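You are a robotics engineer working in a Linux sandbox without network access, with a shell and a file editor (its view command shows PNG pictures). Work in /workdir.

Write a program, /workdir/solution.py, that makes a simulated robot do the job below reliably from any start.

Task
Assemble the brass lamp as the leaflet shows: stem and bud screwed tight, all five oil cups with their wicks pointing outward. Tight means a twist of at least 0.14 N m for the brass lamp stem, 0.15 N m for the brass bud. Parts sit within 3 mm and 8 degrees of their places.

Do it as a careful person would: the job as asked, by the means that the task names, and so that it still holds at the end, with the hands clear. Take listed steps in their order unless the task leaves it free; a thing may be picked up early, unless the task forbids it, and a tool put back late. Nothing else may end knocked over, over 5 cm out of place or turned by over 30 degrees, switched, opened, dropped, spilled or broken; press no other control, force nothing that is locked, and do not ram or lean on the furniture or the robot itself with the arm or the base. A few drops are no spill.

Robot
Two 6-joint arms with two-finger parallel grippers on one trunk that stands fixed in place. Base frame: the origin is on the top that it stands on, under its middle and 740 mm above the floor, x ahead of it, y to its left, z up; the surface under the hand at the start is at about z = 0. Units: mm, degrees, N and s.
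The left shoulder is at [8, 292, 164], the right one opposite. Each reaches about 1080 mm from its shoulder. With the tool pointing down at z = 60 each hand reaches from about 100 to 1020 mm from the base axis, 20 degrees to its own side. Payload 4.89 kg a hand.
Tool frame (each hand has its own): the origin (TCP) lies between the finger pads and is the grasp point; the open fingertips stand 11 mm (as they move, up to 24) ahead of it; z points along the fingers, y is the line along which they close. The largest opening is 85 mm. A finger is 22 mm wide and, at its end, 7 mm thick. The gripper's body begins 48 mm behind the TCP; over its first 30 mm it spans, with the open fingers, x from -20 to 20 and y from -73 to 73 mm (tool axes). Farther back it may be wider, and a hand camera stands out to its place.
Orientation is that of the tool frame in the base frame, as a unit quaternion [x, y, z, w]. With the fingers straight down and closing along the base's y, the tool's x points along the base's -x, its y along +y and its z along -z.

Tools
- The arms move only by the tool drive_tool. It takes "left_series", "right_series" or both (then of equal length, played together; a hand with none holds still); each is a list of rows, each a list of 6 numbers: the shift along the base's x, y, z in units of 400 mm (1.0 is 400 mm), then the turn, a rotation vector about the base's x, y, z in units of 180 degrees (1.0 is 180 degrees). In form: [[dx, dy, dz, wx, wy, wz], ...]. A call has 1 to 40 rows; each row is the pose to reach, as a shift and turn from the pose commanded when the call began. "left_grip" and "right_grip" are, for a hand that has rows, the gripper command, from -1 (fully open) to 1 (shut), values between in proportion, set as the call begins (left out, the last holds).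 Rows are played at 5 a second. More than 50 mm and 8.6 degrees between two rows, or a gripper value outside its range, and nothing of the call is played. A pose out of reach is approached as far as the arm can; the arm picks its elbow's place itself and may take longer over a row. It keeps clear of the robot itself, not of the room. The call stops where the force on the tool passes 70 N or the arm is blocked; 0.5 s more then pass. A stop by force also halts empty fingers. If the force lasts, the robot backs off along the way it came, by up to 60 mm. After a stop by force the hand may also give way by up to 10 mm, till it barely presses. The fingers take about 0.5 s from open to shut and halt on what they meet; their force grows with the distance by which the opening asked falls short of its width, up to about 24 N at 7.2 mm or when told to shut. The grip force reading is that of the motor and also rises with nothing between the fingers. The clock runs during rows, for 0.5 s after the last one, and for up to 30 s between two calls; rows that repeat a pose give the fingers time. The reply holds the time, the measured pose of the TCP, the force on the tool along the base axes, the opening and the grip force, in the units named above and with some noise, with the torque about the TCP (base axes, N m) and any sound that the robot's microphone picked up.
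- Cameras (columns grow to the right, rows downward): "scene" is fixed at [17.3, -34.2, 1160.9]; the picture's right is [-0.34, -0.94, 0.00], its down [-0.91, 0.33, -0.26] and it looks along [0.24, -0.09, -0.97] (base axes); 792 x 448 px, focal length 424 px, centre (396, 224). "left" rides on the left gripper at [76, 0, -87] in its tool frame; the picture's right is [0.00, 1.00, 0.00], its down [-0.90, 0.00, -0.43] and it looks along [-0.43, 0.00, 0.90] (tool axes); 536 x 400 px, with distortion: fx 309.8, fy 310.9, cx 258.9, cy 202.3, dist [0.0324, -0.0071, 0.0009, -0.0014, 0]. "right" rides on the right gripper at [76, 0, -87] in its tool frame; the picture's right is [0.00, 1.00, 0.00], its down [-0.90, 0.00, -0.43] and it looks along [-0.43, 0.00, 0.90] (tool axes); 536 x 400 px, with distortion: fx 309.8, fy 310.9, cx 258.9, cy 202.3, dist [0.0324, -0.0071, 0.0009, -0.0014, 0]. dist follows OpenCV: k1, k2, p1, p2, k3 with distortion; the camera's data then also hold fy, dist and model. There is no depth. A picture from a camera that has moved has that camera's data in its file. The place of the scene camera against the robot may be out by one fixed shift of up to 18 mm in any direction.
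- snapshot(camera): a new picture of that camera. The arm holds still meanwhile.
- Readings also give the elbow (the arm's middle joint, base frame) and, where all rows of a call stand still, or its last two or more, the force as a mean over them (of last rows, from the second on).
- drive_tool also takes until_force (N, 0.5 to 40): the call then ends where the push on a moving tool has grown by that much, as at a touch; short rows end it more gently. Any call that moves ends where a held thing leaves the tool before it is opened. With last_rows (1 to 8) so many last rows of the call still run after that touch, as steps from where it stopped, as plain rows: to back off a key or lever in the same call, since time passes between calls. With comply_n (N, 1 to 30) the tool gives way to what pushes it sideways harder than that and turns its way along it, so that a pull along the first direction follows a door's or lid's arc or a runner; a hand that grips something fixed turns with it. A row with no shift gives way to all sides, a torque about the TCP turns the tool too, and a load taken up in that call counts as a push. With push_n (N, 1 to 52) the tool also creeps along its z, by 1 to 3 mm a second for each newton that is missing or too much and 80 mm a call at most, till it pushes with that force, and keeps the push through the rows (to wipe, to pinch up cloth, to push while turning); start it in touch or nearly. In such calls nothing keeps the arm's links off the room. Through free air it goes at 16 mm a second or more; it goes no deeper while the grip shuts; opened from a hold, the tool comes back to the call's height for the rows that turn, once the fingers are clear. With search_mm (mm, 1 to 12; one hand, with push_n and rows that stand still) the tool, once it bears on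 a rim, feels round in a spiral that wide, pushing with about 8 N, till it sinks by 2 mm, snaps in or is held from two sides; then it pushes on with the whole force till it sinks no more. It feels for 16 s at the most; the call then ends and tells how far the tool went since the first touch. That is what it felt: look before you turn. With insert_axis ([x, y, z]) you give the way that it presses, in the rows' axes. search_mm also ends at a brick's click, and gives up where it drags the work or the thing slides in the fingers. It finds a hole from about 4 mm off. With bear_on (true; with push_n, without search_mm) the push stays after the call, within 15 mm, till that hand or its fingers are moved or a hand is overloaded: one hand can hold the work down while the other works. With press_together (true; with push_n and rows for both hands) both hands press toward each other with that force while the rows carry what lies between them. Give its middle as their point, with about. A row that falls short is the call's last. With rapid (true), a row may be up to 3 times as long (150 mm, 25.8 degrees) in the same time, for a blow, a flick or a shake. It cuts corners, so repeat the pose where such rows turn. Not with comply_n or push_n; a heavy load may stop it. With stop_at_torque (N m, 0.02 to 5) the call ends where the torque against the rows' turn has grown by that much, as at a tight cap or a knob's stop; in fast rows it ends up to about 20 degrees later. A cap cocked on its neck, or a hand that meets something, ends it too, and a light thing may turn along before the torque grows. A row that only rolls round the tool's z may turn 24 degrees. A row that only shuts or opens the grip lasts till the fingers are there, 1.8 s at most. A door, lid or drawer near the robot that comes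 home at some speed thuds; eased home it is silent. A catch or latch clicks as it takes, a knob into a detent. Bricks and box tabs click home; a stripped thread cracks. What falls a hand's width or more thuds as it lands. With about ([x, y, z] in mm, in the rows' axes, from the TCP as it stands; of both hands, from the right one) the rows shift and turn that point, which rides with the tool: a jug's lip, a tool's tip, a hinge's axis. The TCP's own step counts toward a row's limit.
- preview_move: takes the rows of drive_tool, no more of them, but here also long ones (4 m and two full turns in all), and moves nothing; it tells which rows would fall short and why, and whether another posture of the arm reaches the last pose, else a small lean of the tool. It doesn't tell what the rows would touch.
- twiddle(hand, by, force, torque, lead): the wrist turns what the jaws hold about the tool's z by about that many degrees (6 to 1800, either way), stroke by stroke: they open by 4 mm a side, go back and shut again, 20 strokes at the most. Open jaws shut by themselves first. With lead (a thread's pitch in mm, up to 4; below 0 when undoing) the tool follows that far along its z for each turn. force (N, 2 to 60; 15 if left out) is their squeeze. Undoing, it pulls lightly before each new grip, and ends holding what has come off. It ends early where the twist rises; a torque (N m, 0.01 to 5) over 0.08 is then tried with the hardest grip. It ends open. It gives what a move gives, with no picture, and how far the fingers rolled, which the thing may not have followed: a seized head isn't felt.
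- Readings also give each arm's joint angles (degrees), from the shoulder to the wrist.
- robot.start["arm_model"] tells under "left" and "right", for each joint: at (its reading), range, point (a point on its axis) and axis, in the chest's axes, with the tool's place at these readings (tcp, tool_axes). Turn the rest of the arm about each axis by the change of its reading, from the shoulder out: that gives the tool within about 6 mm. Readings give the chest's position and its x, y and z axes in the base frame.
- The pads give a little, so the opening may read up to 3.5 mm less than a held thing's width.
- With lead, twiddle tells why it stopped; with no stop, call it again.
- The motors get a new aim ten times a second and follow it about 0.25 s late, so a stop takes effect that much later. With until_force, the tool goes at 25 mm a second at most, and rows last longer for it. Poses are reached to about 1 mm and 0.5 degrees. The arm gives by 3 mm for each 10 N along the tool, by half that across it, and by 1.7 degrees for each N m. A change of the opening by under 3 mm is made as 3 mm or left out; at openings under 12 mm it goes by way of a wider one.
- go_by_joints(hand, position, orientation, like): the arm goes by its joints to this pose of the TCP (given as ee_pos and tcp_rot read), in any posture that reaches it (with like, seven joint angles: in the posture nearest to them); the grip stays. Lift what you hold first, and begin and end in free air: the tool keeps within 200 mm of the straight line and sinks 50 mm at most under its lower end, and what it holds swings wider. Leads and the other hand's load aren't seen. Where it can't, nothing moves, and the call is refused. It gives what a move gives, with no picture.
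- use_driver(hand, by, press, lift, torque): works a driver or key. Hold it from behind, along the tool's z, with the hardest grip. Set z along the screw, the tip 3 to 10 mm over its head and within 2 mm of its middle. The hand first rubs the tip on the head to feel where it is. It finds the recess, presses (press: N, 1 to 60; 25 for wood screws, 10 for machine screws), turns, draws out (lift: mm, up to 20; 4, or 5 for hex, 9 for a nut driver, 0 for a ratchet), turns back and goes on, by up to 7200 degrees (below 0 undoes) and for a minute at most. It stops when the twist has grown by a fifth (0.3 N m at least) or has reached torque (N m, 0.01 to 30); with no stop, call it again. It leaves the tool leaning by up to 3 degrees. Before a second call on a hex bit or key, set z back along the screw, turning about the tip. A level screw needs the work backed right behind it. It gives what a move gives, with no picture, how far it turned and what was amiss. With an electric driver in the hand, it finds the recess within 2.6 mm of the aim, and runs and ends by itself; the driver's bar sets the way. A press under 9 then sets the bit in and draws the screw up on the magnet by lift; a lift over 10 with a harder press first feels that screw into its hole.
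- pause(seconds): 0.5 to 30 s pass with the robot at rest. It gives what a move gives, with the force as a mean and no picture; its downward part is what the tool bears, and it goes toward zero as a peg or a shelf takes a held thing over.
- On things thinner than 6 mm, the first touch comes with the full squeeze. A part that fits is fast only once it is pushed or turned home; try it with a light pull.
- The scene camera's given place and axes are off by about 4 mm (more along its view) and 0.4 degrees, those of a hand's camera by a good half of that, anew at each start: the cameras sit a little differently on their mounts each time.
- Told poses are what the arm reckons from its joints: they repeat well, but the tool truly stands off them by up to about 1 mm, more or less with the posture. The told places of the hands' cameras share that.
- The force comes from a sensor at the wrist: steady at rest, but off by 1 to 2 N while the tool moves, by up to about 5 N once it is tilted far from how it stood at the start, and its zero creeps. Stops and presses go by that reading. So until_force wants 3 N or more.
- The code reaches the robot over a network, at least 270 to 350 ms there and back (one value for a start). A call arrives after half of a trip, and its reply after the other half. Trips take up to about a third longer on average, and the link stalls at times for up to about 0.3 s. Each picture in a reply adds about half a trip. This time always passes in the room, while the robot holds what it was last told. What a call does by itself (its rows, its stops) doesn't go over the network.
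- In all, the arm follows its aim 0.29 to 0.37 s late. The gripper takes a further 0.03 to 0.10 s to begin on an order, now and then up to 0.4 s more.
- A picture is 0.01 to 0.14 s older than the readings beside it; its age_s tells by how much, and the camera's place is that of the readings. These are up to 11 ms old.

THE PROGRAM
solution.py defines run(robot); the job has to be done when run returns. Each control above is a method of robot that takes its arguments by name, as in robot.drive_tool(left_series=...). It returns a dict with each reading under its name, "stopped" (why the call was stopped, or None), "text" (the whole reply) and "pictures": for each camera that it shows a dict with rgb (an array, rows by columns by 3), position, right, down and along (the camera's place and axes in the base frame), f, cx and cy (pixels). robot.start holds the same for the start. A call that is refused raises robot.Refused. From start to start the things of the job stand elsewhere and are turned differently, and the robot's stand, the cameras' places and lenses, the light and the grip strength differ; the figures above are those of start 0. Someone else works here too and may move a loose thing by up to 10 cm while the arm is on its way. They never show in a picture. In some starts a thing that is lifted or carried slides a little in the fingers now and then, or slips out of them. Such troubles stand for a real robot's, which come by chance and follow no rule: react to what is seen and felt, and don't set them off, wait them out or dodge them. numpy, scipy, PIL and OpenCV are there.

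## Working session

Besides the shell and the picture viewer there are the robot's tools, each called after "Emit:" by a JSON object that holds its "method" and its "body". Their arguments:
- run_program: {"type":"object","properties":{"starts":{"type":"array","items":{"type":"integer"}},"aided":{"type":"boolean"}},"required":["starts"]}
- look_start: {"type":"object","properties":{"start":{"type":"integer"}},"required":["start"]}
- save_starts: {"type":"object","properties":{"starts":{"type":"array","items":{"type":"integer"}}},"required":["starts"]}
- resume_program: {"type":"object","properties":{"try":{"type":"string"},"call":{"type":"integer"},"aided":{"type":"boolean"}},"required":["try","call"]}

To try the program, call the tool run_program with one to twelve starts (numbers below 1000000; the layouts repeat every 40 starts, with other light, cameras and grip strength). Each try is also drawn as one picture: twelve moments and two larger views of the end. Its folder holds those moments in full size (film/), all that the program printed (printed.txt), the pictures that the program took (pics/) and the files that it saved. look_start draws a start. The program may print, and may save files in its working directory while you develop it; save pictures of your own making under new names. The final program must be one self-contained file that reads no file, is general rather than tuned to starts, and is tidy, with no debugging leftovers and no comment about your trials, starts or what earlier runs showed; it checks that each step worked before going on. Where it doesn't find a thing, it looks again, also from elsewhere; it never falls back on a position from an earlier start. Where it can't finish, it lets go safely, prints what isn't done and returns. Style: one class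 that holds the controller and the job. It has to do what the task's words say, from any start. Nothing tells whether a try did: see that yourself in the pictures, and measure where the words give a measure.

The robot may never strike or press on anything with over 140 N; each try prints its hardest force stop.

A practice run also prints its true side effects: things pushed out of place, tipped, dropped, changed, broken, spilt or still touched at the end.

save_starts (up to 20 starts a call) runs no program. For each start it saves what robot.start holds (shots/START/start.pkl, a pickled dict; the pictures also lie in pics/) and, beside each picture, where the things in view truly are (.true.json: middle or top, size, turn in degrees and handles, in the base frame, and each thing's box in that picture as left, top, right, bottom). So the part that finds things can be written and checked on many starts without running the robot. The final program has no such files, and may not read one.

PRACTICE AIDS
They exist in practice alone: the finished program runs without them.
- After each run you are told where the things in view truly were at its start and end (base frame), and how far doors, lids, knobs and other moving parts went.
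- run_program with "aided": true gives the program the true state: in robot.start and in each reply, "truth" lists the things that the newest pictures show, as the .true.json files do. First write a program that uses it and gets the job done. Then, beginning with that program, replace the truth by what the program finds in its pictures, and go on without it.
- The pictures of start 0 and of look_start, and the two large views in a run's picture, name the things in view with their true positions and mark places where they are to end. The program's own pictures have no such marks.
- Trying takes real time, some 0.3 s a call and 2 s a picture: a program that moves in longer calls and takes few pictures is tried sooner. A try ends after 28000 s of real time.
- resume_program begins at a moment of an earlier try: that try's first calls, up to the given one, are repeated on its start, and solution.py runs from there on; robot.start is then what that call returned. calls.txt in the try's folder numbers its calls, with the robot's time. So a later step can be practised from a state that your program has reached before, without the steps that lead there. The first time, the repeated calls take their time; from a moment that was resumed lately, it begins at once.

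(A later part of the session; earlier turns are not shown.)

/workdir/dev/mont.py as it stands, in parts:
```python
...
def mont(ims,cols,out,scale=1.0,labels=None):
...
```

```bash
cd /workdir && wc -l src/*.py dev/*.py && cat src/a_geometry.py src/b_shapes.py src/c_vision.py
```

```text
  194 src/a_geometry.py
   95 src/b_shapes.py
    4 src/c_vision.py
  199 src/d_motion.py
   19 dev/an1.py
   43 dev/base.py
    5 dev/build.py
   39 dev/c1.py
   26 dev/e1.py
   37 dev/e2.py
   32 dev/e3.py
   34 dev/e4.py
   47 dev/e5.py
   46 dev/e6.py
   25 dev/geo.py
   33 dev/kin.py
   16 dev/mont.py
   26 dev/truth.py
  920 total
"""Assembles the brass lamp: stem, bracket, bud and five oil cups.

Poses are 4x4 matrices in the base frame; lengths are in mm and angles in degrees.
"""
import itertools
from types import SimpleNamespace

import cv2
import numpy as np
from scipy import ndimage
from scipy.spatial.transform import Rotation

X, Y, Z = np.eye(3)
HANDS = ("left", "right")
OTHER = {"left": "right", "right": "left"}


# ---------------------------------------------------------------- poses

def shift(*offset):
    pose = np.eye(4)
    pose[:3, 3] = np.hstack(offset)
    return pose


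def turn(axis, angle=1.0):
    pose = np.eye(4)
    pose[:3, :3] = cv2.Rodrigues(np.radians(angle) * np.asarray(axis, float))[0]
    return pose


def invert(pose):
    return np.linalg.inv(pose)


def carry(pose, points):
    """Points moved by a pose, or by each of a stack of poses."""
    points = np.asarray(points, float)
    if pose.ndim == 2:
        return points @ pose[:3, :3].T + pose[:3, 3]
    return points @ pose[:, :3, :3].transpose(0, 2, 1) + pose[:, None, :3, 3]


def length(vectors):
    return np.sqrt((np.asarray(vectors, float) ** 2).sum(-1))


def unit(vectors):
    return vectors / np.maximum(length(vectors), 1e-9)[..., None]


def rotation_between(start, end):
    """The rotation vector, in base axes, that turns one pose into another."""
    return Rotation.from_matrix(end[:3, :3] @ start[:3, :3].T).as_rotvec(degrees=True)


def heading(vector):
    return np.degrees(np.arctan2(vector[1], vector[0]))


def level(angle):
    return np.array([np.cos(np.radians(angle)), np.sin(np.radians(angle)), 0.0])


def wrap(angle, period=360.0):
    return (angle + period / 2) % period - period / 2


def lean(pose):
    """The angle between a pose's z and the vertical."""
    return np.degrees(np.arccos(np.clip(pose[2, 2], -1, 1)))


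def blend(start, end, share):
    """The pose part of the way along the straight move between two poses."""
    pose = turn(rotation_between(start, end), share) @ start
    pose[:3, 3] = start[:3, 3] + share * (end[:3, 3] - start[:3, 3])
    return pose


DOWN = np.diag([-1.0, 1.0, -1.0, 1.0])


# ---------------------------------------------------------------- the arms

UPPER_ARM, FOREARM, WRIST, TOOL = 425.0, 392.0, 100.0, 242.0
SHOULDER_OFFSET, FOREARM_OFFSET, WRIST_OFFSET = 138.0, 7.0, 134.0
JOINT_RANGE = np.array([[-165, 165], [-90, 107], [14, 158], [-60, 268], [15, 165], [-170, 170]])


def arm_points(arm, joints):
    """The joints' places and the tool's pose for each row of six joint angles."""
    swing, shoulder, elbow, pitch, yaw, roll = np.radians(np.atleast_2d(joints)).T[:, :, None]
    ahead = np.cos(swing) * X + arm.side * np.sin(swing) * Y
    aside = arm.side * np.cross(Z, ahead)
    slope = shoulder + elbow - pitch
    wrist_axis = np.cos(slope) * ahead - np.sin(slope) * Z
    tool_z = np.cos(yaw) * aside - np.sin(yaw) * (np.sin(slope) * ahead + np.cos(slope) * Z)
    tool_x = -np.cos(roll) * wrist_axis - arm.side * np.sin(roll) * np.cross(tool_z, wrist_axis)
    upper = UPPER_ARM * (np.sin(shoulder) * ahead + np.cos(shoulder) * Z)
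    fore = FOREARM * (np.sin(shoulder + elbow) * ahead + np.cos(shoulder + elbow) * Z)
    at = SimpleNamespace(aside=aside, wrist_axis=wrist_axis, tool_z=tool_z)
    at.base = arm.base + 0 * ahead
    at.shoulder = at.base + SHOULDER_OFFSET * aside
    at.upper_end = at.shoulder + upper
    at.elbow = at.base + upper + FOREARM_OFFSET * aside
    at.fore_end = at.elbow + fore
    at.wrist = at.base + upper + fore + WRIST_OFFSET * aside
    at.flange = at.wrist + WRIST * wrist_axis
    at.tool = np.tile(np.eye(4), (len(ahead), 1, 1))
    at.tool[:, :3] = np.stack([tool_x, np.cross(tool_z, tool_x), tool_z, at.flange + TOOL * tool_z], -1)
    return at


def arm_joints(arm, tools):
    """The joint angles, elbow up, for each tool pose, and whether the arm reaches it."""
    tools = np.asarray(tools).reshape(-1, 4, 4)
    tool_x, tool_z = tools[:, :3, 0], tools[:, :3, 2]
    flange = tools[:, :3, 3] - TOOL * tool_z - arm.base
    radius = length(flange[:, :2])
    swing = arm.side * np.arctan2(flange[:, 1], flange[:, 0]) - np.arcsin(np.minimum(WRIST_OFFSET / radius, 1))
    ahead = np.cos(swing)[:, None] * X + arm.side * np.sin(swing)[:, None] * Y
    yaw = np.arccos(np.clip((tool_z * arm.side * np.cross(Z, ahead)).sum(1), -1, 1))
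    slope = np.arctan2(-(tool_z * ahead).sum(1), -tool_z[:, 2])
    wrist_axis = np.cos(slope)[:, None] * ahead - np.sin(slope)[:, None] * Z
    wrist = flange - WRIST * wrist_axis
    out, up = (wrist * ahead).sum(1), wrist[:, 2]
    bend = (out ** 2 + up ** 2 - UPPER_ARM ** 2 - FOREARM ** 2) / (2 * UPPER_ARM * FOREARM)
    elbow = np.arccos(np.clip(bend, -1, 1))
    shoulder = np.arctan2(out, up) - np.arctan2(FOREARM * np.sin(elbow), UPPER_ARM + FOREARM * np.cos(elbow))
    roll = arm.side * np.arctan2(-(np.cross(wrist_axis, tool_x) * tool_z).sum(1), -(wrist_axis * tool_x).sum(1))
    joints = np.degrees(np.stack([swing, shoulder, elbow, shoulder + elbow - slope, yaw, roll], 1))
    joints[:, 0] = wrap(joints[:, 0])
    within = ((joints > JOINT_RANGE[:, 0]) & (joints < JOINT_RANGE[:, 1])).all(1)
    return joints, within & (radius > WRIST_OFFSET + 25)


def arm_links(at):
    """The links as capsules (end, end, radius), from the base out to the gripper's body."""
    return [(at.base - 170 * Z, at.base - 130 * Z, 74), (at.base - 100 * Z, at.base + 20 * Z, 60),
            (at.base + 38 * at.aside, at.shoulder + 20 * at.aside, 60), (at.shoulder, at.upper_end, 50),
            (at.elbow + 20 * at.aside, at.upper_end + 9 * at.aside, 55), (at.elbow, at.fore_end, 40),
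            (at.fore_end - 20 * at.aside, at.wrist, 42), (at.wrist - 20 * at.wrist_axis, at.flange, 42),
            (at.flange - 20 * at.tool_z, at.flange + (TOOL - 100) * at.tool_z, 42)]


def capsule_distance(points, start, end, radius):
    line = end - start
    share = np.clip(((points - start) * line).sum(-1) / (line * line).sum(-1), 0, 1)
    return length(points - start - share[..., None] * line) - radius


def box_distance(points, low, high):
    beyond = np.maximum(np.asarray(low) - points, points - np.asarray(high))
    return length(np.maximum(beyond, 0)) + np.minimum(beyond.max(-1), 0)


MAST = [(np.array([0.0, 0, 0]), np.array([0.0, 0, 60]), 48),
        (np.array([-90.0, 0, 120]), np.array([30.0, 0, 125]), 28),
        (np.array([-15.0, 0, 125]), np.array([-140.0, 0, 1000]), 22),
        (np.array([-140.0, 0, 1050]), np.array([30.0, 0, 1100]), 90)]


# ---------------------------------------------------------------- the gripper

FULL_OPENING = 85.0


def fingertip(opening):
    """How far the fingertips stand ahead of the TCP."""
    return np.interp(opening, [0, 26, 42, 60, 72, 85], [24.0, 23.6, 22.1, 18.6, 15.3, 10.9])


def finger_blocks(opening):
    """The corners of convex blocks that make up the two fingers, in the tool frame."""
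    tip, half = fingertip(opening), opening / 2
    sections = [(tip, 7, half, half + 7), (tip - 4, 11, half, half + 7), (tip - 8, 11, half, half + 10),
                (tip - 24, 11, half, half + 14), (tip - 38, 14, half, half + 22),
                (tip - 48, 19, half + 2, half + 31), (-62, 20, 14, 63 + 0.12 * opening)]
    rings = [[(sx * x, y, z) for sx in (-1, 1) for y in (inner, outer)] for z, x, inner, outer in sections]
    return [np.array(near + far) * (1, side, 1) for side in (-1, 1) for near, far in zip(rings, rings[1:])]


def gripper_points(opening):
    """Points on the fingers, the body and the camera, in the tool frame."""
    points = []
    for block in finger_blocks(opening):
        for ring in (block[:4], (block[:4] + block[4:]) / 2):
            points += [ring, (ring[:2] + ring[2:]) / 2]
    points.append([(x, y, z) for x in (-20, 0, 20) for y in (-28, -14, 0, 14, 28) for z in (-48,)])
    points.append([(x, y, -80) for x in (-20, 20) for y in (-70, -45, 45, 70)])
    points.append([(x, y, z) for x, z in ((52, -92), (76, -80), (100, -69), (112, -95), (90, -125), (60, -135))
                   for y in (-24, 0, 24)])
    return np.vstack(points)
# ---------------------------------------------------------------- the parts

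SOCKET_CIRCLE, SOCKET_TOP, SOCKET_DEPTH = 67.0, 22.0, 11.0
CUP_RADIUS, CUP_RIM, CUP_WALL, SPOUT_TIP = 21.0, 29.5, 19.5, 30.0
BOARD_SIZE = np.array([280.0, 240.0, 20.0])
LEAFLET_WIDTH, LEAFLET_DEPTH, LEAFLET_HEIGHT = 420.0, 193.0, 265.0

PROFILES = {
    "foot": [(0, 0), (74, 0), (74, 4), (66, 9), (65, 12), (50, 20), (33, 26), (32, 29), (19, 34), (19, 36),
             (3.9, 36), (3.9, 46), (3, 47), (0, 47)],
    "stem": [(0, 0), (15, 0), (15, 5), (11.5, 9), (11.5, 14.5), (8, 19), (8, 28), (12.5, 31), (8, 35), (9, 43.5),
             (15, 51), (15, 75), (9, 80), (14, 83), (14, 86.5), (5, 86.5), (5, 109.5), (3.9, 110.5), (3.9, 119.5),
             (3, 120.5), (0, 120.5)],
    "hub": [(5.3, 0), (14, 0), (15, 8), (15, 25), (14, 26), (5.3, 26)],
    "socket": [(0, 10), (8.5, 10), (8.5, SOCKET_TOP), (4.2, SOCKET_TOP), (4.2, 11), (0, 11)],
    "bud": [(0, 0), (11, 0), (11, 3), (8, 6), (11, 11), (13, 18), (12.5, 24), (9, 31), (4, 38), (0.7, 44), (0, 44)],
    "cup": [(0, 0), (3, 0), (3.9, 1), (3.9, 11), (8.5, 11), (17, 14.3), (CUP_RADIUS, CUP_WALL), (CUP_RADIUS, CUP_RIM),
            (19.2, CUP_RIM), (19.2, 22), (12, 19), (0, 18)],
}
GRID, GRID_MARGIN = 0.25, 30.0


def turned_body(name, centre=(0, 0, 0)):
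    """A body of revolution, with a table of the distance to its surface by radius and height."""
    profile = np.array(PROFILES[name], float)
    reach, height = profile.max(0)
    cells = np.zeros((int((height + 2 * GRID_MARGIN) / GRID), int((reach + GRID_MARGIN) / GRID)), np.uint8)
    cv2.fillPoly(cells, [np.round((profile + (0, GRID_MARGIN)) / GRID).astype(np.int32)], 1)
    outside = ndimage.distance_transform_edt(1 - cells)
    inside = np.maximum(ndimage.distance_transform_edt(cells) - 1, 0)
    return SimpleNamespace(profile=profile, centre=np.array(centre, float), table=(outside - inside) * GRID)


def body_distance(body, points):
    local = points - body.centre
    cell = np.stack([local[..., 2] + GRID_MARGIN, np.hypot(local[..., 0], local[..., 1])], -1) / GRID
    nearest = np.clip(cell, 0, np.array(body.table.shape) - 1)
    index = np.round(nearest).astype(int)
    return np.hypot(body.table[index[..., 0], index[..., 1]], length(cell - nearest) * GRID) \
        * np.where(body.table[index[..., 0], index[..., 1]] < 0, -1, 1)


def ring(radius, height, count, centre=(0, 0, 0)):
    angle = (np.arange(count) + 0.5) * 2 * np.pi / count
    return np.stack([radius * np.cos(angle), radius * np.sin(angle), np.full(count, height)], 1) + centre


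def make_shape(bodies, rods=()):
    """A part as bodies of revolution and rods, with points on its surface and a sphere around it."""
    rods = [(np.array(start, float), np.array(end, float), radius) for start, end, radius in rods]
    points = np.vstack([ring(r, z, 12 if r > 6 else 4, body.centre) for body in bodies for r, z in body.profile if r]
                       + [np.linspace(start, end, 4) for start, end, _ in rods])
    middle = np.array([0, 0, points[:, 2].max() / 2])
    return SimpleNamespace(bodies=bodies, rods=rods, points=points, middle=middle, size=length(points - middle).max() + 3)


ARM_BENDS = [(14, 9), (26, 9), (40, 4), (50, 6), (59, 15)]
SHAPES = {
    "foot": make_shape([turned_body("foot")]),
    "stem": make_shape([turned_body("stem")]),
    "bud": make_shape([turned_body("bud")]),
    "cup": make_shape([turned_body("cup")], [((15, 0, 20), (27, 0, 28), 2.5), ((17, 6, 25), (27, 0, 28), 2),
                                             ((17, -6, 25), (27, 0, 28), 2)]),
    "bracket": make_shape(
        [turned_body("hub")] + [turned_body("socket", SOCKET_CIRCLE * level(72 * k)) for k in range(5)],
        [(r0 * level(72 * k) + z0 * Z, r1 * level(72 * k) + z1 * Z, 2.5)
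         for k in range(5) for (r0, z0), (r1, z1) in zip(ARM_BENDS, ARM_BENDS[1:])]),
}


def make_thing(kind, pose):
    return SimpleNamespace(kind=kind, pose=pose)


def middle_of(thing):
    return carry(thing.pose, SHAPES[thing.kind].middle)


def thing_distance(thing, points):
    """The signed distance from points to a part, a board or the leaflet with its stand."""
    local = carry(invert(thing.pose), points)
    if thing.kind == "board":
        return box_distance(local, BOARD_SIZE * (-0.5, -0.5, -1), BOARD_SIZE * (0.5, 0.5, 1))
    if thing.kind == "leaflet":
        face = local @ unit(np.array([-LEAFLET_HEIGHT, 0, LEAFLET_DEPTH]))
        return np.maximum(face, box_distance(local, (0, -LEAFLET_WIDTH / 2, -20),
                                             (LEAFLET_DEPTH, LEAFLET_WIDTH / 2, LEAFLET_HEIGHT)))
    shape = SHAPES[thing.kind]
    distance = length(local - shape.middle) - shape.size
    close = distance < 40
    if close.any():
        near = local[close]
        distance[close] = np.min([body_distance(body, near) for body in shape.bodies]
                                 + [capsule_distance(near, *rod) for rod in shape.rods], 0)
    return distance
def camera_pose(picture):
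    pose = shift(picture["position"])
    pose[:3, :3] = Rotation.from_matrix(np.stack([picture[axis] for axis in ("right", "down", "along")], 1)).as_matrix()
    return pose
```

```bash
cd /workdir && cat src/d_motion.py dev/truth.py dev/c1.py dev/build.py dev/mont.py
```

```text
# ---------------------------------------------------------------- the job

ROBOT_GAP, ROOM_GAP = 42.0, 25.0
PARKED = np.array([0.0, -5.0, 52.0, 47.0, 90.0, 0.0])


class LampAssembler:
    """Drives the two arms, keeps track of what stands on the table and assembles the lamp."""

    def __init__(self, robot):
        self.robot = robot
        self.reading = robot.start
        self.things = []
        self.arms = {}
        for hand in HANDS:
            base = np.add(robot.start["chest position"], robot.start["arm_model"][hand]["point"][0])
            tool = self.measured(hand)
            self.arms[hand] = SimpleNamespace(
                side=-np.sign(base[1]), base=base, aim=tool, held=None, correction=np.eye(4),
                mount=invert(tool) @ camera_pose(robot.start["pictures"][hand]))

    # ------------------------------------------------------------ readings and plain moves

    def measured(self, hand):
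        pose = shift(self.reading[hand + "_ee_pos"])
        pose[:3, :3] = Rotation.from_quat(self.reading[hand + "_tcp_rot"]).as_matrix()
        return pose

    def joints(self, hand):
        return np.delete(self.reading[hand + "_joint angles"], 2)

    def opening(self, hand):
        return self.reading[hand + "_opening"]

    @staticmethod
    def rows_for(start, poses):
        return [[*((pose[:3, 3] - start[:3, 3]) / 400), *(rotation_between(start, pose) / 180)] for pose in poses]

    def play(self, hand, poses, opening=None, **options):
        """One call of drive_tool; tells whether the hand got to the last pose."""
        arm = self.arms[hand]
        options[hand + "_series"] = self.rows_for(arm.aim, poses)
        if opening is not None:
            options[hand + "_grip"] = float(np.clip(1 - 2 * opening / FULL_OPENING, -1, 1))
        self.reading = self.robot.drive_tool(**options)
        tool = self.measured(hand)
        arrived = (not self.reading["stopped"] and length(tool[:3, 3] - poses[-1][:3, 3]) < 4
                   and length(rotation_between(tool, poses[-1])) < 2)
        arm.aim = poses[-1] if arrived else tool
        return arrived

    def follow(self, hand, poses, **options):
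        """Plays poses in as many calls as they need."""
        poses = list(poses)
        while poses:
            start = self.arms[hand].aim
            count = len(list(itertools.takewhile(lambda pose: length(rotation_between(start, pose)) < 165, poses[:40])))
            if not self.play(hand, poses[:count], **options):
                return False
            poses = poses[count:]
        return True

    @staticmethod
    def line(start, end, step=45.0):
        count = max(length(end[:3, 3] - start[:3, 3]) / step, length(rotation_between(start, end)) / 8, 1)
        return [blend(start, end, share) for share in np.linspace(0, 1, int(np.ceil(count)) + 1)[1:]]

    def slide(self, hand, goal, step=45.0, **options):
        return self.follow(hand, self.line(self.arms[hand].aim, goal, step) + [goal], **options)

    def set_jaws(self, hand, opening):
        self.play(hand, [self.arms[hand].aim] * 3, opening)

    # ------------------------------------------------------------ keeping clear

    def room_distance(self, points, ignore=()):
        """The distance from points to the table, the wall behind it and the things on it."""
        distance = points[..., 2].copy()
        wall = 720.0
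        for thing in self.things:
            if not any(thing is other for other in ignore):
                distance = np.minimum(distance, thing_distance(thing, points))
            if thing.kind == "leaflet":
                wall = thing.pose[0, 3] + LEAFLET_DEPTH + 45
        return np.minimum(distance, wall - points[..., 0])

    def room_gap(self, hand, joints, opening, held=None, ignore=()):
        """For each posture, how far the arm, the gripper and its load stay from everything in the room."""
        at = arm_points(self.arms[hand], joints)
        points = gripper_points(opening)
        if held is not None:
            points = np.vstack([points, carry(held.pose, SHAPES[held.kind].points)])
        gap = self.room_distance(carry(at.tool, points), ignore).min(1)
        for start, end, radius in arm_links(at)[3:]:
            centres = np.linspace(start, end, 7, axis=1)
            gap = np.minimum(gap, self.room_distance(centres, ignore).min(1) - radius - 10)
        return gap

    def robot_gap(self, hand, joints, opening, other_joints=None):
        """For each posture, how far the arm stays from its own root, the mast and the other arm."""
        at = arm_points(self.arms[hand], joints)
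        other = arm_points(self.arms[OTHER[hand]], self.joints(OTHER[hand]) if other_joints is None else other_joints)
        links = arm_links(at)
        centres = np.concatenate([np.linspace(start, end, 8 if k in (1, 3) else 3, axis=1)
                                  for k, (start, end, _) in enumerate(links[2:])], 1)
        radii = np.concatenate([[radius] * (8 if k in (1, 3) else 3) for k, (_, _, radius) in enumerate(links[2:])])
        wide = 45 + 0.12 * opening
        hand_centres = [(0, 0, -65), (0, wide, -60), (0, -wide, -60), (80, 0, -100),
                        (0, opening / 2, -15), (0, -opening / 2, -15), (0, opening / 2, 10), (0, -opening / 2, 10)]
        centres = np.concatenate([centres, carry(at.tool, hand_centres)], 1)
        radii = np.concatenate([radii, [35, 20, 20, 30, 18, 18, 12, 12]])
        other_hand = [tuple(carry(other.tool[0], [(0, y, -60), (0, y, 10)])) + (28,) for y in (-45, 45)]
        other_hand.append(tuple(carry(other.tool[0], [(0, 0, -100), (80, 0, -100)])) + (32,))
        gap = np.min([(capsule_distance(centres, *link) - radii).min(1)
                      for link in MAST + arm_links(other) + other_hand], 0)
        for start, end, radius in links[:4]:
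            own = capsule_distance(centres[:, -17:], start[:, None], end[:, None], radius) - radii[-17:]
            gap = np.minimum(gap, own.min(1))
        return gap

    def route(self, hand, goal):
        """Tool poses that lead to the goal by the joints, over whatever is in the way, or None."""
        arm = self.arms[hand]
        start = arm.aim
        routes = []
        for height in (0, 200, 270, 340, 430, 540):
            ends = [shift(0, 0, max(height - pose[2, 3], 0)) @ pose for pose in (start, goal)]
            rise, descent = self.line(start, ends[0]), self.line(ends[1], goal)
            rise, descent = (rise if ends[0][2, 3] > start[2, 3] else []), (descent if ends[1][2, 3] > goal[2, 3] else [])
            joints, reached = arm_joints(arm, ends)
            if height and not reached.all():
                continue
            for middle in (joints.mean(0), (joints.mean(0) * (2, 1, 1, 1, 1, 2) + PARKED * (0, 1, 1, 1, 1, 0)) / 2):
                fine = arm_points(arm, np.vstack([np.linspace(joints[0], middle, 60), np.linspace(middle, joints[1], 60)])).tool
                turned = np.degrees(Rotation.from_matrix(fine[1:, :3, :3] @ fine[:-1, :3, :3].transpose(0, 2, 1)).magnitude())
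                rows = np.cumsum(np.maximum(length(np.diff(fine[:, :3, 3], axis=0)) / 42, turned / 7.2))
                marks = np.searchsorted(rows, np.linspace(0, rows[-1], int(rows[-1]) + 2)[1:-1]) + 1
                across, previous = [], ends[0]
                for pose in list(fine[marks]) + [ends[1]]:
                    across += self.line(previous, pose, 49)
                    previous = pose
                poses = rise + across + descent
                margin = self.route_margin(hand, [start] + poses, len(rise), len(descent))
                if margin >= 0:
                    return poses
                routes.append((margin, poses))
        margin, poses = max(routes, key=lambda entry: entry[0])
        return poses if margin > -10 else None

    def route_margin(self, hand, poses, rising, descending):
        """How much room a route has to spare; its ends may be as tight as the poses it joins."""
        arm = self.arms[hand]
        dense = [pose for a, b in zip(poses, poses[1:]) for pose in (a, blend(a, b, 0.5))] + poses[-1:]
        joints, reached = arm_joints(arm, dense)
        if not reached[2:].all():
            return -np.inf
        dense = np.array(dense)
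        room = self.room_gap(hand, joints, self.opening(hand), arm.held)
        robot = self.robot_gap(hand, joints, self.opening(hand))
        from_start, to_goal = (length(dense[:, :3, 3] - dense[end, :3, 3]) for end in (0, -1))
        index = np.arange(len(dense))
        from_start[index <= 2 * rising] = to_goal[index >= len(dense) - 1 - 2 * descending] = 0
        room_needed = np.minimum(ROOM_GAP, np.minimum(room[0] + from_start / 4, room[-1] + to_goal / 4) - 1)
        robot_needed = np.minimum(ROBOT_GAP, np.minimum(robot[0] + from_start / 8, robot[-1] + to_goal / 8) - 4)
        spare = room - room_needed
        return min(np.where(room < 8, 10 * spare, spare).min(), (robot - robot_needed).min())

    def travel(self, hand, goal, opening=None):
        """Moves a hand through free air; tells whether it got there."""
        poses = self.route(hand, goal)
        return poses is not None and self.follow(hand, poses + [goal], opening=opening)

    def parked(self, swing):
        return PARKED + (swing, 0, 0, 0, 0, 0)

    def park(self, hand, swing=0.0):
        """Raises an arm out of the other's way, swung toward the middle by so many degrees."""
        if np.abs(self.joints(hand) - self.parked(swing))[:4].max() < 3:
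            return True
        joints = self.parked(swing)
        joints[5] = np.clip(self.joints(hand)[5], -120, 120)
        return self.travel(hand, arm_points(self.arms[hand], joints).tool[0])

    def reachable(self, hand, tools, opening, other_joints=None, room=ROOM_GAP, robot=ROBOT_GAP):
        """Which of the tool poses the hand can take with room to spare."""
        joints, good = arm_joints(self.arms[hand], tools)
        if good.any():
            good[good] = self.robot_gap(hand, joints[good], opening, other_joints) > robot
        if good.any():
            good[good] = self.room_gap(hand, joints[good], opening, self.arms[hand].held) > room
        return good

    def looking_at(self, hand, spot, distance, bearing, dip):
        """The tool pose whose camera sees a spot in the clear part of its picture, along a bearing and dip."""
        along = level(bearing) * np.cos(np.radians(dip)) - Z * np.sin(np.radians(dip))
        right = level(bearing + 90)
        camera = shift(spot - distance * along)
        camera[:3, :3] = np.stack([right, np.cross(along, right), along], 1)
        return camera @ turn(X, -8) @ invert(self.arms[hand].mount)
import pickle, time
def from_truth(t):
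    n = t['name']; c = np.array(t['centre']); z0 = t['foot_top_z'][0]; yaw = t['yaw']
    if 'board' in n: return make_thing('board', shift(c[0], c[1], 0) @ turn(Z, yaw+90))
    if 'leaflet' in n: return make_thing('leaflet', shift(c[0], c[1], 0) @ turn(Z, yaw+90) @ shift(-96.5, 0, 0))
    k = n.split()[-1]
    if k == 'cup' and t['tilt']: return make_thing(k, shift(c[0], c[1], 0) @ turn(Z, yaw-90))
    off = {'cup': -4.5, 'bracket': -6.4}.get(k, 0)
    return make_thing(k, shift(c[0], c[1], z0) @ turn(Z, yaw-90) @ shift(off, 0, 0))
class Dev(LampAssembler):
    def __init__(s, robot):
        super().__init__(robot); s.log = []; s.truth = []; s.note(robot.start); s.t0 = time.time()
    def note(s, r):
        for t in r.get('truth', []):
            same = [k for k, u in enumerate(s.truth) if u['name'] == t['name'] and ('cup' != t['name'][-3:] or np.linalg.norm(np.subtract(u['centre'], t['centre'])) < 15)]
            if same: s.truth[same[0]] = t
            else: s.truth.append(t)
        s.things = [from_truth(t) for t in s.truth if 'T' not in getattr(s, 'skip', '') or True]
    def snap(s, cam, tag='', update=True):
        r = s.robot.snapshot(camera=cam)
        if update: s.note(r)
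        p = dict(r['pictures'][cam]); p['rgb'] = cv2.imencode('.png', p['rgb'])[1]
        s.log.append(dict(cam=cam, tag=tag, pic=p, truth=r.get('truth'), reading={k: v for k, v in s.reading.items() if k not in ('truth', 'pictures')}, mount=s.arms[cam].mount if cam in s.arms else None))
        return r
    def say(s, *a): print('[%.0f %.0f]' % (s.reading['time'], time.time()-s.t0), *a)
    def save(s): pickle.dump(dict(log=s.log, truth=s.truth), open('log.pkl', 'wb'))
def run(robot):
    c = Dev(robot)
    try: collect(c)
    finally: c.save()
def go(c, h, T, tag):
    ok = c.travel(h, T)
    if not ok: c.say('FAIL', h, tag, np.round(T[:3, 3]), c.reading[h+'_ee_pos'], c.reading['stopped'])
    else: c.snap(h, tag)
    return ok
def around(c, h, spot, dist, n, tag, dips=(70, 60, 80, 50)):
    arm = c.arms[h]; th = arm.side*arm_joints(arm, shift(spot+100*Z) @ DOWN)[0][0, 0]
    got = 0
    for b0 in {1: [0], 2: [-50, 50], 3: [-100, 0, 100], 4: [-135, -45, 45, 135]}[n]:
        cands = [c.looking_at(h, spot, d, th+b0+db, dip) for d in (dist, dist+50, dist+110) for dip in dips for db in (0, 20, -20, 40, -40)]
        ok = c.reachable(h, cands, 85)
        if ok.any(): got += go(c, h, cands[int(np.argmax(ok))], tag)
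    c.say(tag, h, np.round(spot), 'views', got)
    return got
def collect(c):
    for h in HANDS:
        c.slide(h, shift(0, 0, 400-c.arms[h].aim[2, 3]) @ c.arms[h].aim)
    c.say(c.park('left'), c.park('right'))
    c.snap('left', 'park'); c.snap('right', 'park')
    for h in HANDS:
        s = -c.arms[h].side
        for spot, b, dip in (((400, 400*s, 0), 0, 85), ((420, 80*s, 0), 0, 85), ((180, -150*s, 0), -90*s, 75), ((250, -400*s, 0), -90*s, 62)):
            go(c, h, c.looking_at(h, np.array(spot, float), 520, b, dip), 'over')
        c.say('over', h)
        mine = [t for t in c.things if t.kind in SHAPES]
        for t in mine:
            if t.kind == 'foot': around(c, h, t.pose[:3, 3]+25*Z, 200, 4, 'foot', (72,))
        for t in mine:
            p = middle_of(t)
            if h == 'left' and t.kind in ('stem', 'bracket', 'bud'): around(c, h, p, 190, 2, t.kind)
        if h == 'right':
            for t in mine:
                if t.kind == 'cup': around(c, h, middle_of(t), 170, 2, t.kind)
        c.park(h)
    c.snap('scene', 'end')
import sys,glob
src=''.join(open(f).read()+'\n\n' for f in sorted(glob.glob('/workdir/src/*.py'))).rstrip()+'\n'
for f in sys.argv[1:]: src+='\n\n'+open(f).read()
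open('/workdir/solution.py','w').write(src)
compile(src,'solution.py','exec')
import sys,cv2,numpy as np
def mont(ims,cols,out,scale=1.0,labels=None):
    a=[]
    for i,im in enumerate(ims):
        im=cv2.resize(im,None,fx=scale,fy=scale,interpolation=cv2.INTER_CUBIC if scale>=1 else cv2.INTER_AREA)
        if labels: cv2.putText(im,str(labels[i]),(4,16),0,0.55,(255,0,255),2)
        a.append(im)
    h=max(i.shape[0] for i in a);w=max(i.shape[1] for i in a)
    a=[cv2.copyMakeBorder(i,0,h-i.shape[0],0,w-i.shape[1],cv2.BORDER_CONSTANT) for i in a]
    while len(a)%cols: a.append(np.zeros_like(a[0]))
    cv2.imwrite(out,np.vstack([np.hstack(a[r:r+cols]) for r in range(0,len(a),cols)]))
if __name__=='__main__':
    out,cols,scale,rot=sys.argv[1],int(sys.argv[2]),float(sys.argv[3]),int(sys.argv[4])
    ims=[cv2.imread(f) for f in sys.argv[5:]]
    if rot: ims=[cv2.rotate(i,cv2.ROTATE_180) for i in ims]
    mont(ims,cols,out,scale,[f.split('/')[-1][:-4] for f in sys.argv[5:]])
```

```bash
cd /workdir && ls runs/012_start2/pics | grep png | tr '\n' ' ' && python3 - <<'E'
import pickle
d=pickle.load(open('runs/012_start2/log.pkl','rb'))
print([(i,e['cam'][0],e['tag']) for i,e in enumerate(d['log'])])
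for t in d['truth']: print(t)
E
cat > dev/data.py <<'E'
import pickle,cv2,numpy as np,glob
def load(run):
    d=pickle.load(open(f'/workdir/runs/{run}/log.pkl','rb'))
    for e in d['log']:
        if 'pic' in e and e['pic']['rgb'].ndim<3: e['pic']['rgb']=cv2.imdecode(e['pic']['rgb'],1)
    return d
E
python3 - <<'E'
import sys; sys.path.insert(0,'dev')
from data import *; from mont import mont
d=load('012_start2')
L=d['log']
idx=[i for i,e in enumerate(L) if e['tag'] in('park','over')]
mont([L[i]['pic']['rgb'][:,:,::-1].copy() for i in idx],4,'pics/m1.png',0.9,[f"{i}{L[i]['cam'][0]}" for i in idx])
E
```

```text
000_left.png 000_right.png 000_scene.png 006_left.png 007_right.png 010_left.png 012_left.png 015_left.png 017_left.png 020_left.png 022_left.png 025_left.png 027_left.png 030_left.png 032_left.png 035_left.png 037_left.png 040_left.png 043_left.png 047_right.png 049_right.png 052_right.png 054_right.png 058_right.png 061_right.png 063_right.png 066_right.png 069_right.png 071_right.png 075_right.png 078_right.png 080_right.png 083_right.png 085_right.png 088_right.png 090_right.png 093_right.png 095_scene.png [(0, 'l', 'park'), (1, 'r', 'park'), (2, 'l', 'over'), (3, 'l', 'over'), (4, 'l', 'over'), (5, 'l', 'over'), (6, 'l', 'foot'), (7, 'l', 'foot'), (8, 'l', 'foot'), (9, 'l', 'foot'), (10, 'l', 'bracket'), (11, 'l', 'bracket'), (12, 'l', 'stem'), (13, 'l', 'stem'), (14, 'l', 'bud'), (15, 'l', 'bud'), (16, 'r', 'over'), (17, 'r', 'over'), (18, 'r', 'over'), (19, 'r', 'over'), (20, 'r', 'foot'), (21, 'r', 'foot'), (22, 'r', 'foot'), (23, 'r', 'foot'), (24, 'r', 'cup'), (25, 'r', 'cup'), (26, 'r', 'cup'), (27, 'r', 'cup'), (28, 'r', 'cup'), (29, 'r', 'cup'), (30, 'r', 'cup'), (31, 'r', 'cup'), (32, 'r', 'cup'), (33, 'r', 'cup'), (34, 's', 'end')]
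{'name': 'brass lamp foot', 'centre': [249.0, -18.0, 24.0], 'size': [148.0, 148.0, 47.0], 'yaw': -66.0, 'tilt': 0, 'foot_top_z': [0.0, 47.0]}
{'name': 'five-armed brass bracket', 'centre': [312.0, 264.0, 33.0], 'size': [146.0, 139.0, 26.0], 'yaw': -98.0, 'tilt': 0, 'foot_top_z': [20.0, 46.0]}
{'name': 'brass oil cup', 'centre': [2.0, -164.0, 15.0], 'size': [42.0, 51.0, 29.0], 'yaw': 30.0, 'tilt': 0, 'foot_top_z': [0.0, 29.0]}
{'name': 'brass oil cup', 'centre': [297.0, -453.0, 9.0], 'size': [42.0, 51.0, 29.0], 'yaw': -39.0, 'tilt': 47, 'foot_top_z': [-23.0, 40.0]}
{'name': 'brass oil cup', 'centre': [276.0, -295.0, 24.0], 'size': [42.0, 51.0, 29.0], 'yaw': -90.0, 'tilt': 0, 'foot_top_z': [9.0, 38.0]}
{'name': 'brass oil cup', 'centre': [394.0, -125.0, 15.0], 'size': [42.0, 51.0, 29.0], 'yaw': -158.0, 'tilt': 0, 'foot_top_z': [0.0, 29.0]}
{'name': 'brass oil cup', 'centre': [248.0, -177.0, 15.0], 'size': [42.0, 51.0, 29.0], 'yaw': 36.0, 'tilt': 0, 'foot_top_z': [0.0, 29.0]}
{'name': 'brass lamp stem', 'centre': [179.0, 211.0, 80.0], 'size': [30.0, 30.0, 120.0], 'yaw': -98.0, 'tilt': 0, 'foot_top_z': [20.0, 141.0]}
{'name': 'brass bud', 'centre': [194.0, 320.0, 42.0], 'size': [26.0, 26.0, 44.0], 'yaw': -98.0, 'tilt': 0, 'foot_top_z': [20.0, 64.0]}
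{'name': 'brass lamp leaflet', 'centre': [554.0, -41.0, 133.0], 'size': [420.0, 193.0, 265.0], 'yaw': -92.0, 'tilt': 0, 'foot_top_z': [0.0, 265.0]}
{'name': 'oil cup board', 'centre': [280.0, -315.0, 10.0], 'size': [240.0, 280.0, 20.0], 'yaw': -90.0, 'tilt': 0, 'foot_top_z': [0.0, 20.0]}
{'name': 'stem board', 'centre': [273.0, 269.0, 16.0], 'size': [240.0, 280.0, 32.0], 'yaw': -98.0, 'tilt': 0, 'foot_top_z': [0.0, 32.0]}
```

View /workdir/pics/m1.png

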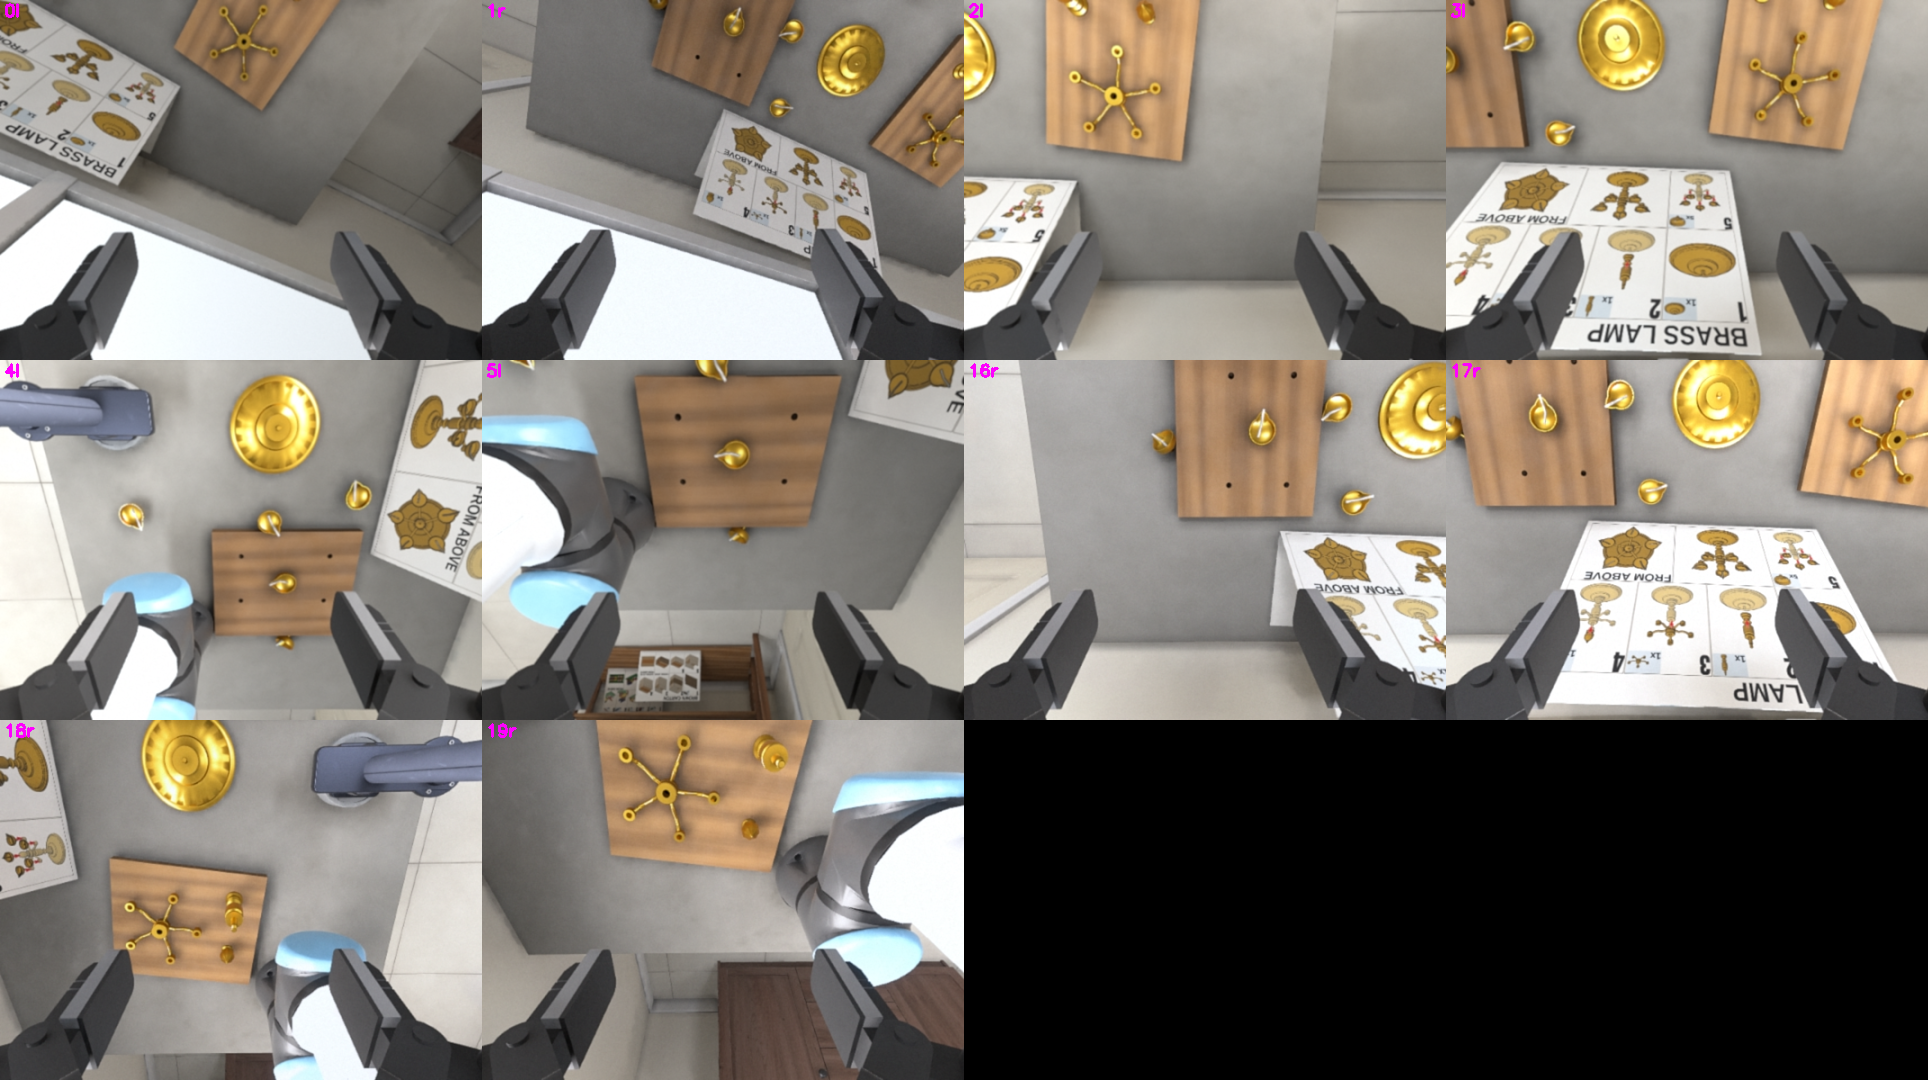

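```bash
cd /workdir && python3 - <<'E'
import sys; sys.path.insert(0,'dev')
from data import *; from mont import mont
d=load('012_start2')
L=d['log']
idx=[6,7,10,11,12,13,14,15,24,25,26,27,28,29,30,31,32,33]
ims=[]
for i in idx:
    im=L[i]['pic']['rgb'][:,:,::-1]
    c=im[10:290,118:398] if L[i]['tag'] in('foot','bracket','stem') else cv2.resize(im[88:228,188:328],None,fx=2,fy=2,interpolation=cv2.INTER_CUBIC)
    ims.append(c.copy())
mont(ims,6,'pics/m1.png',1.15,[f"{i}{L[i]['cam'][0]}" for i in idx])
E
```

```text
(no output)
```

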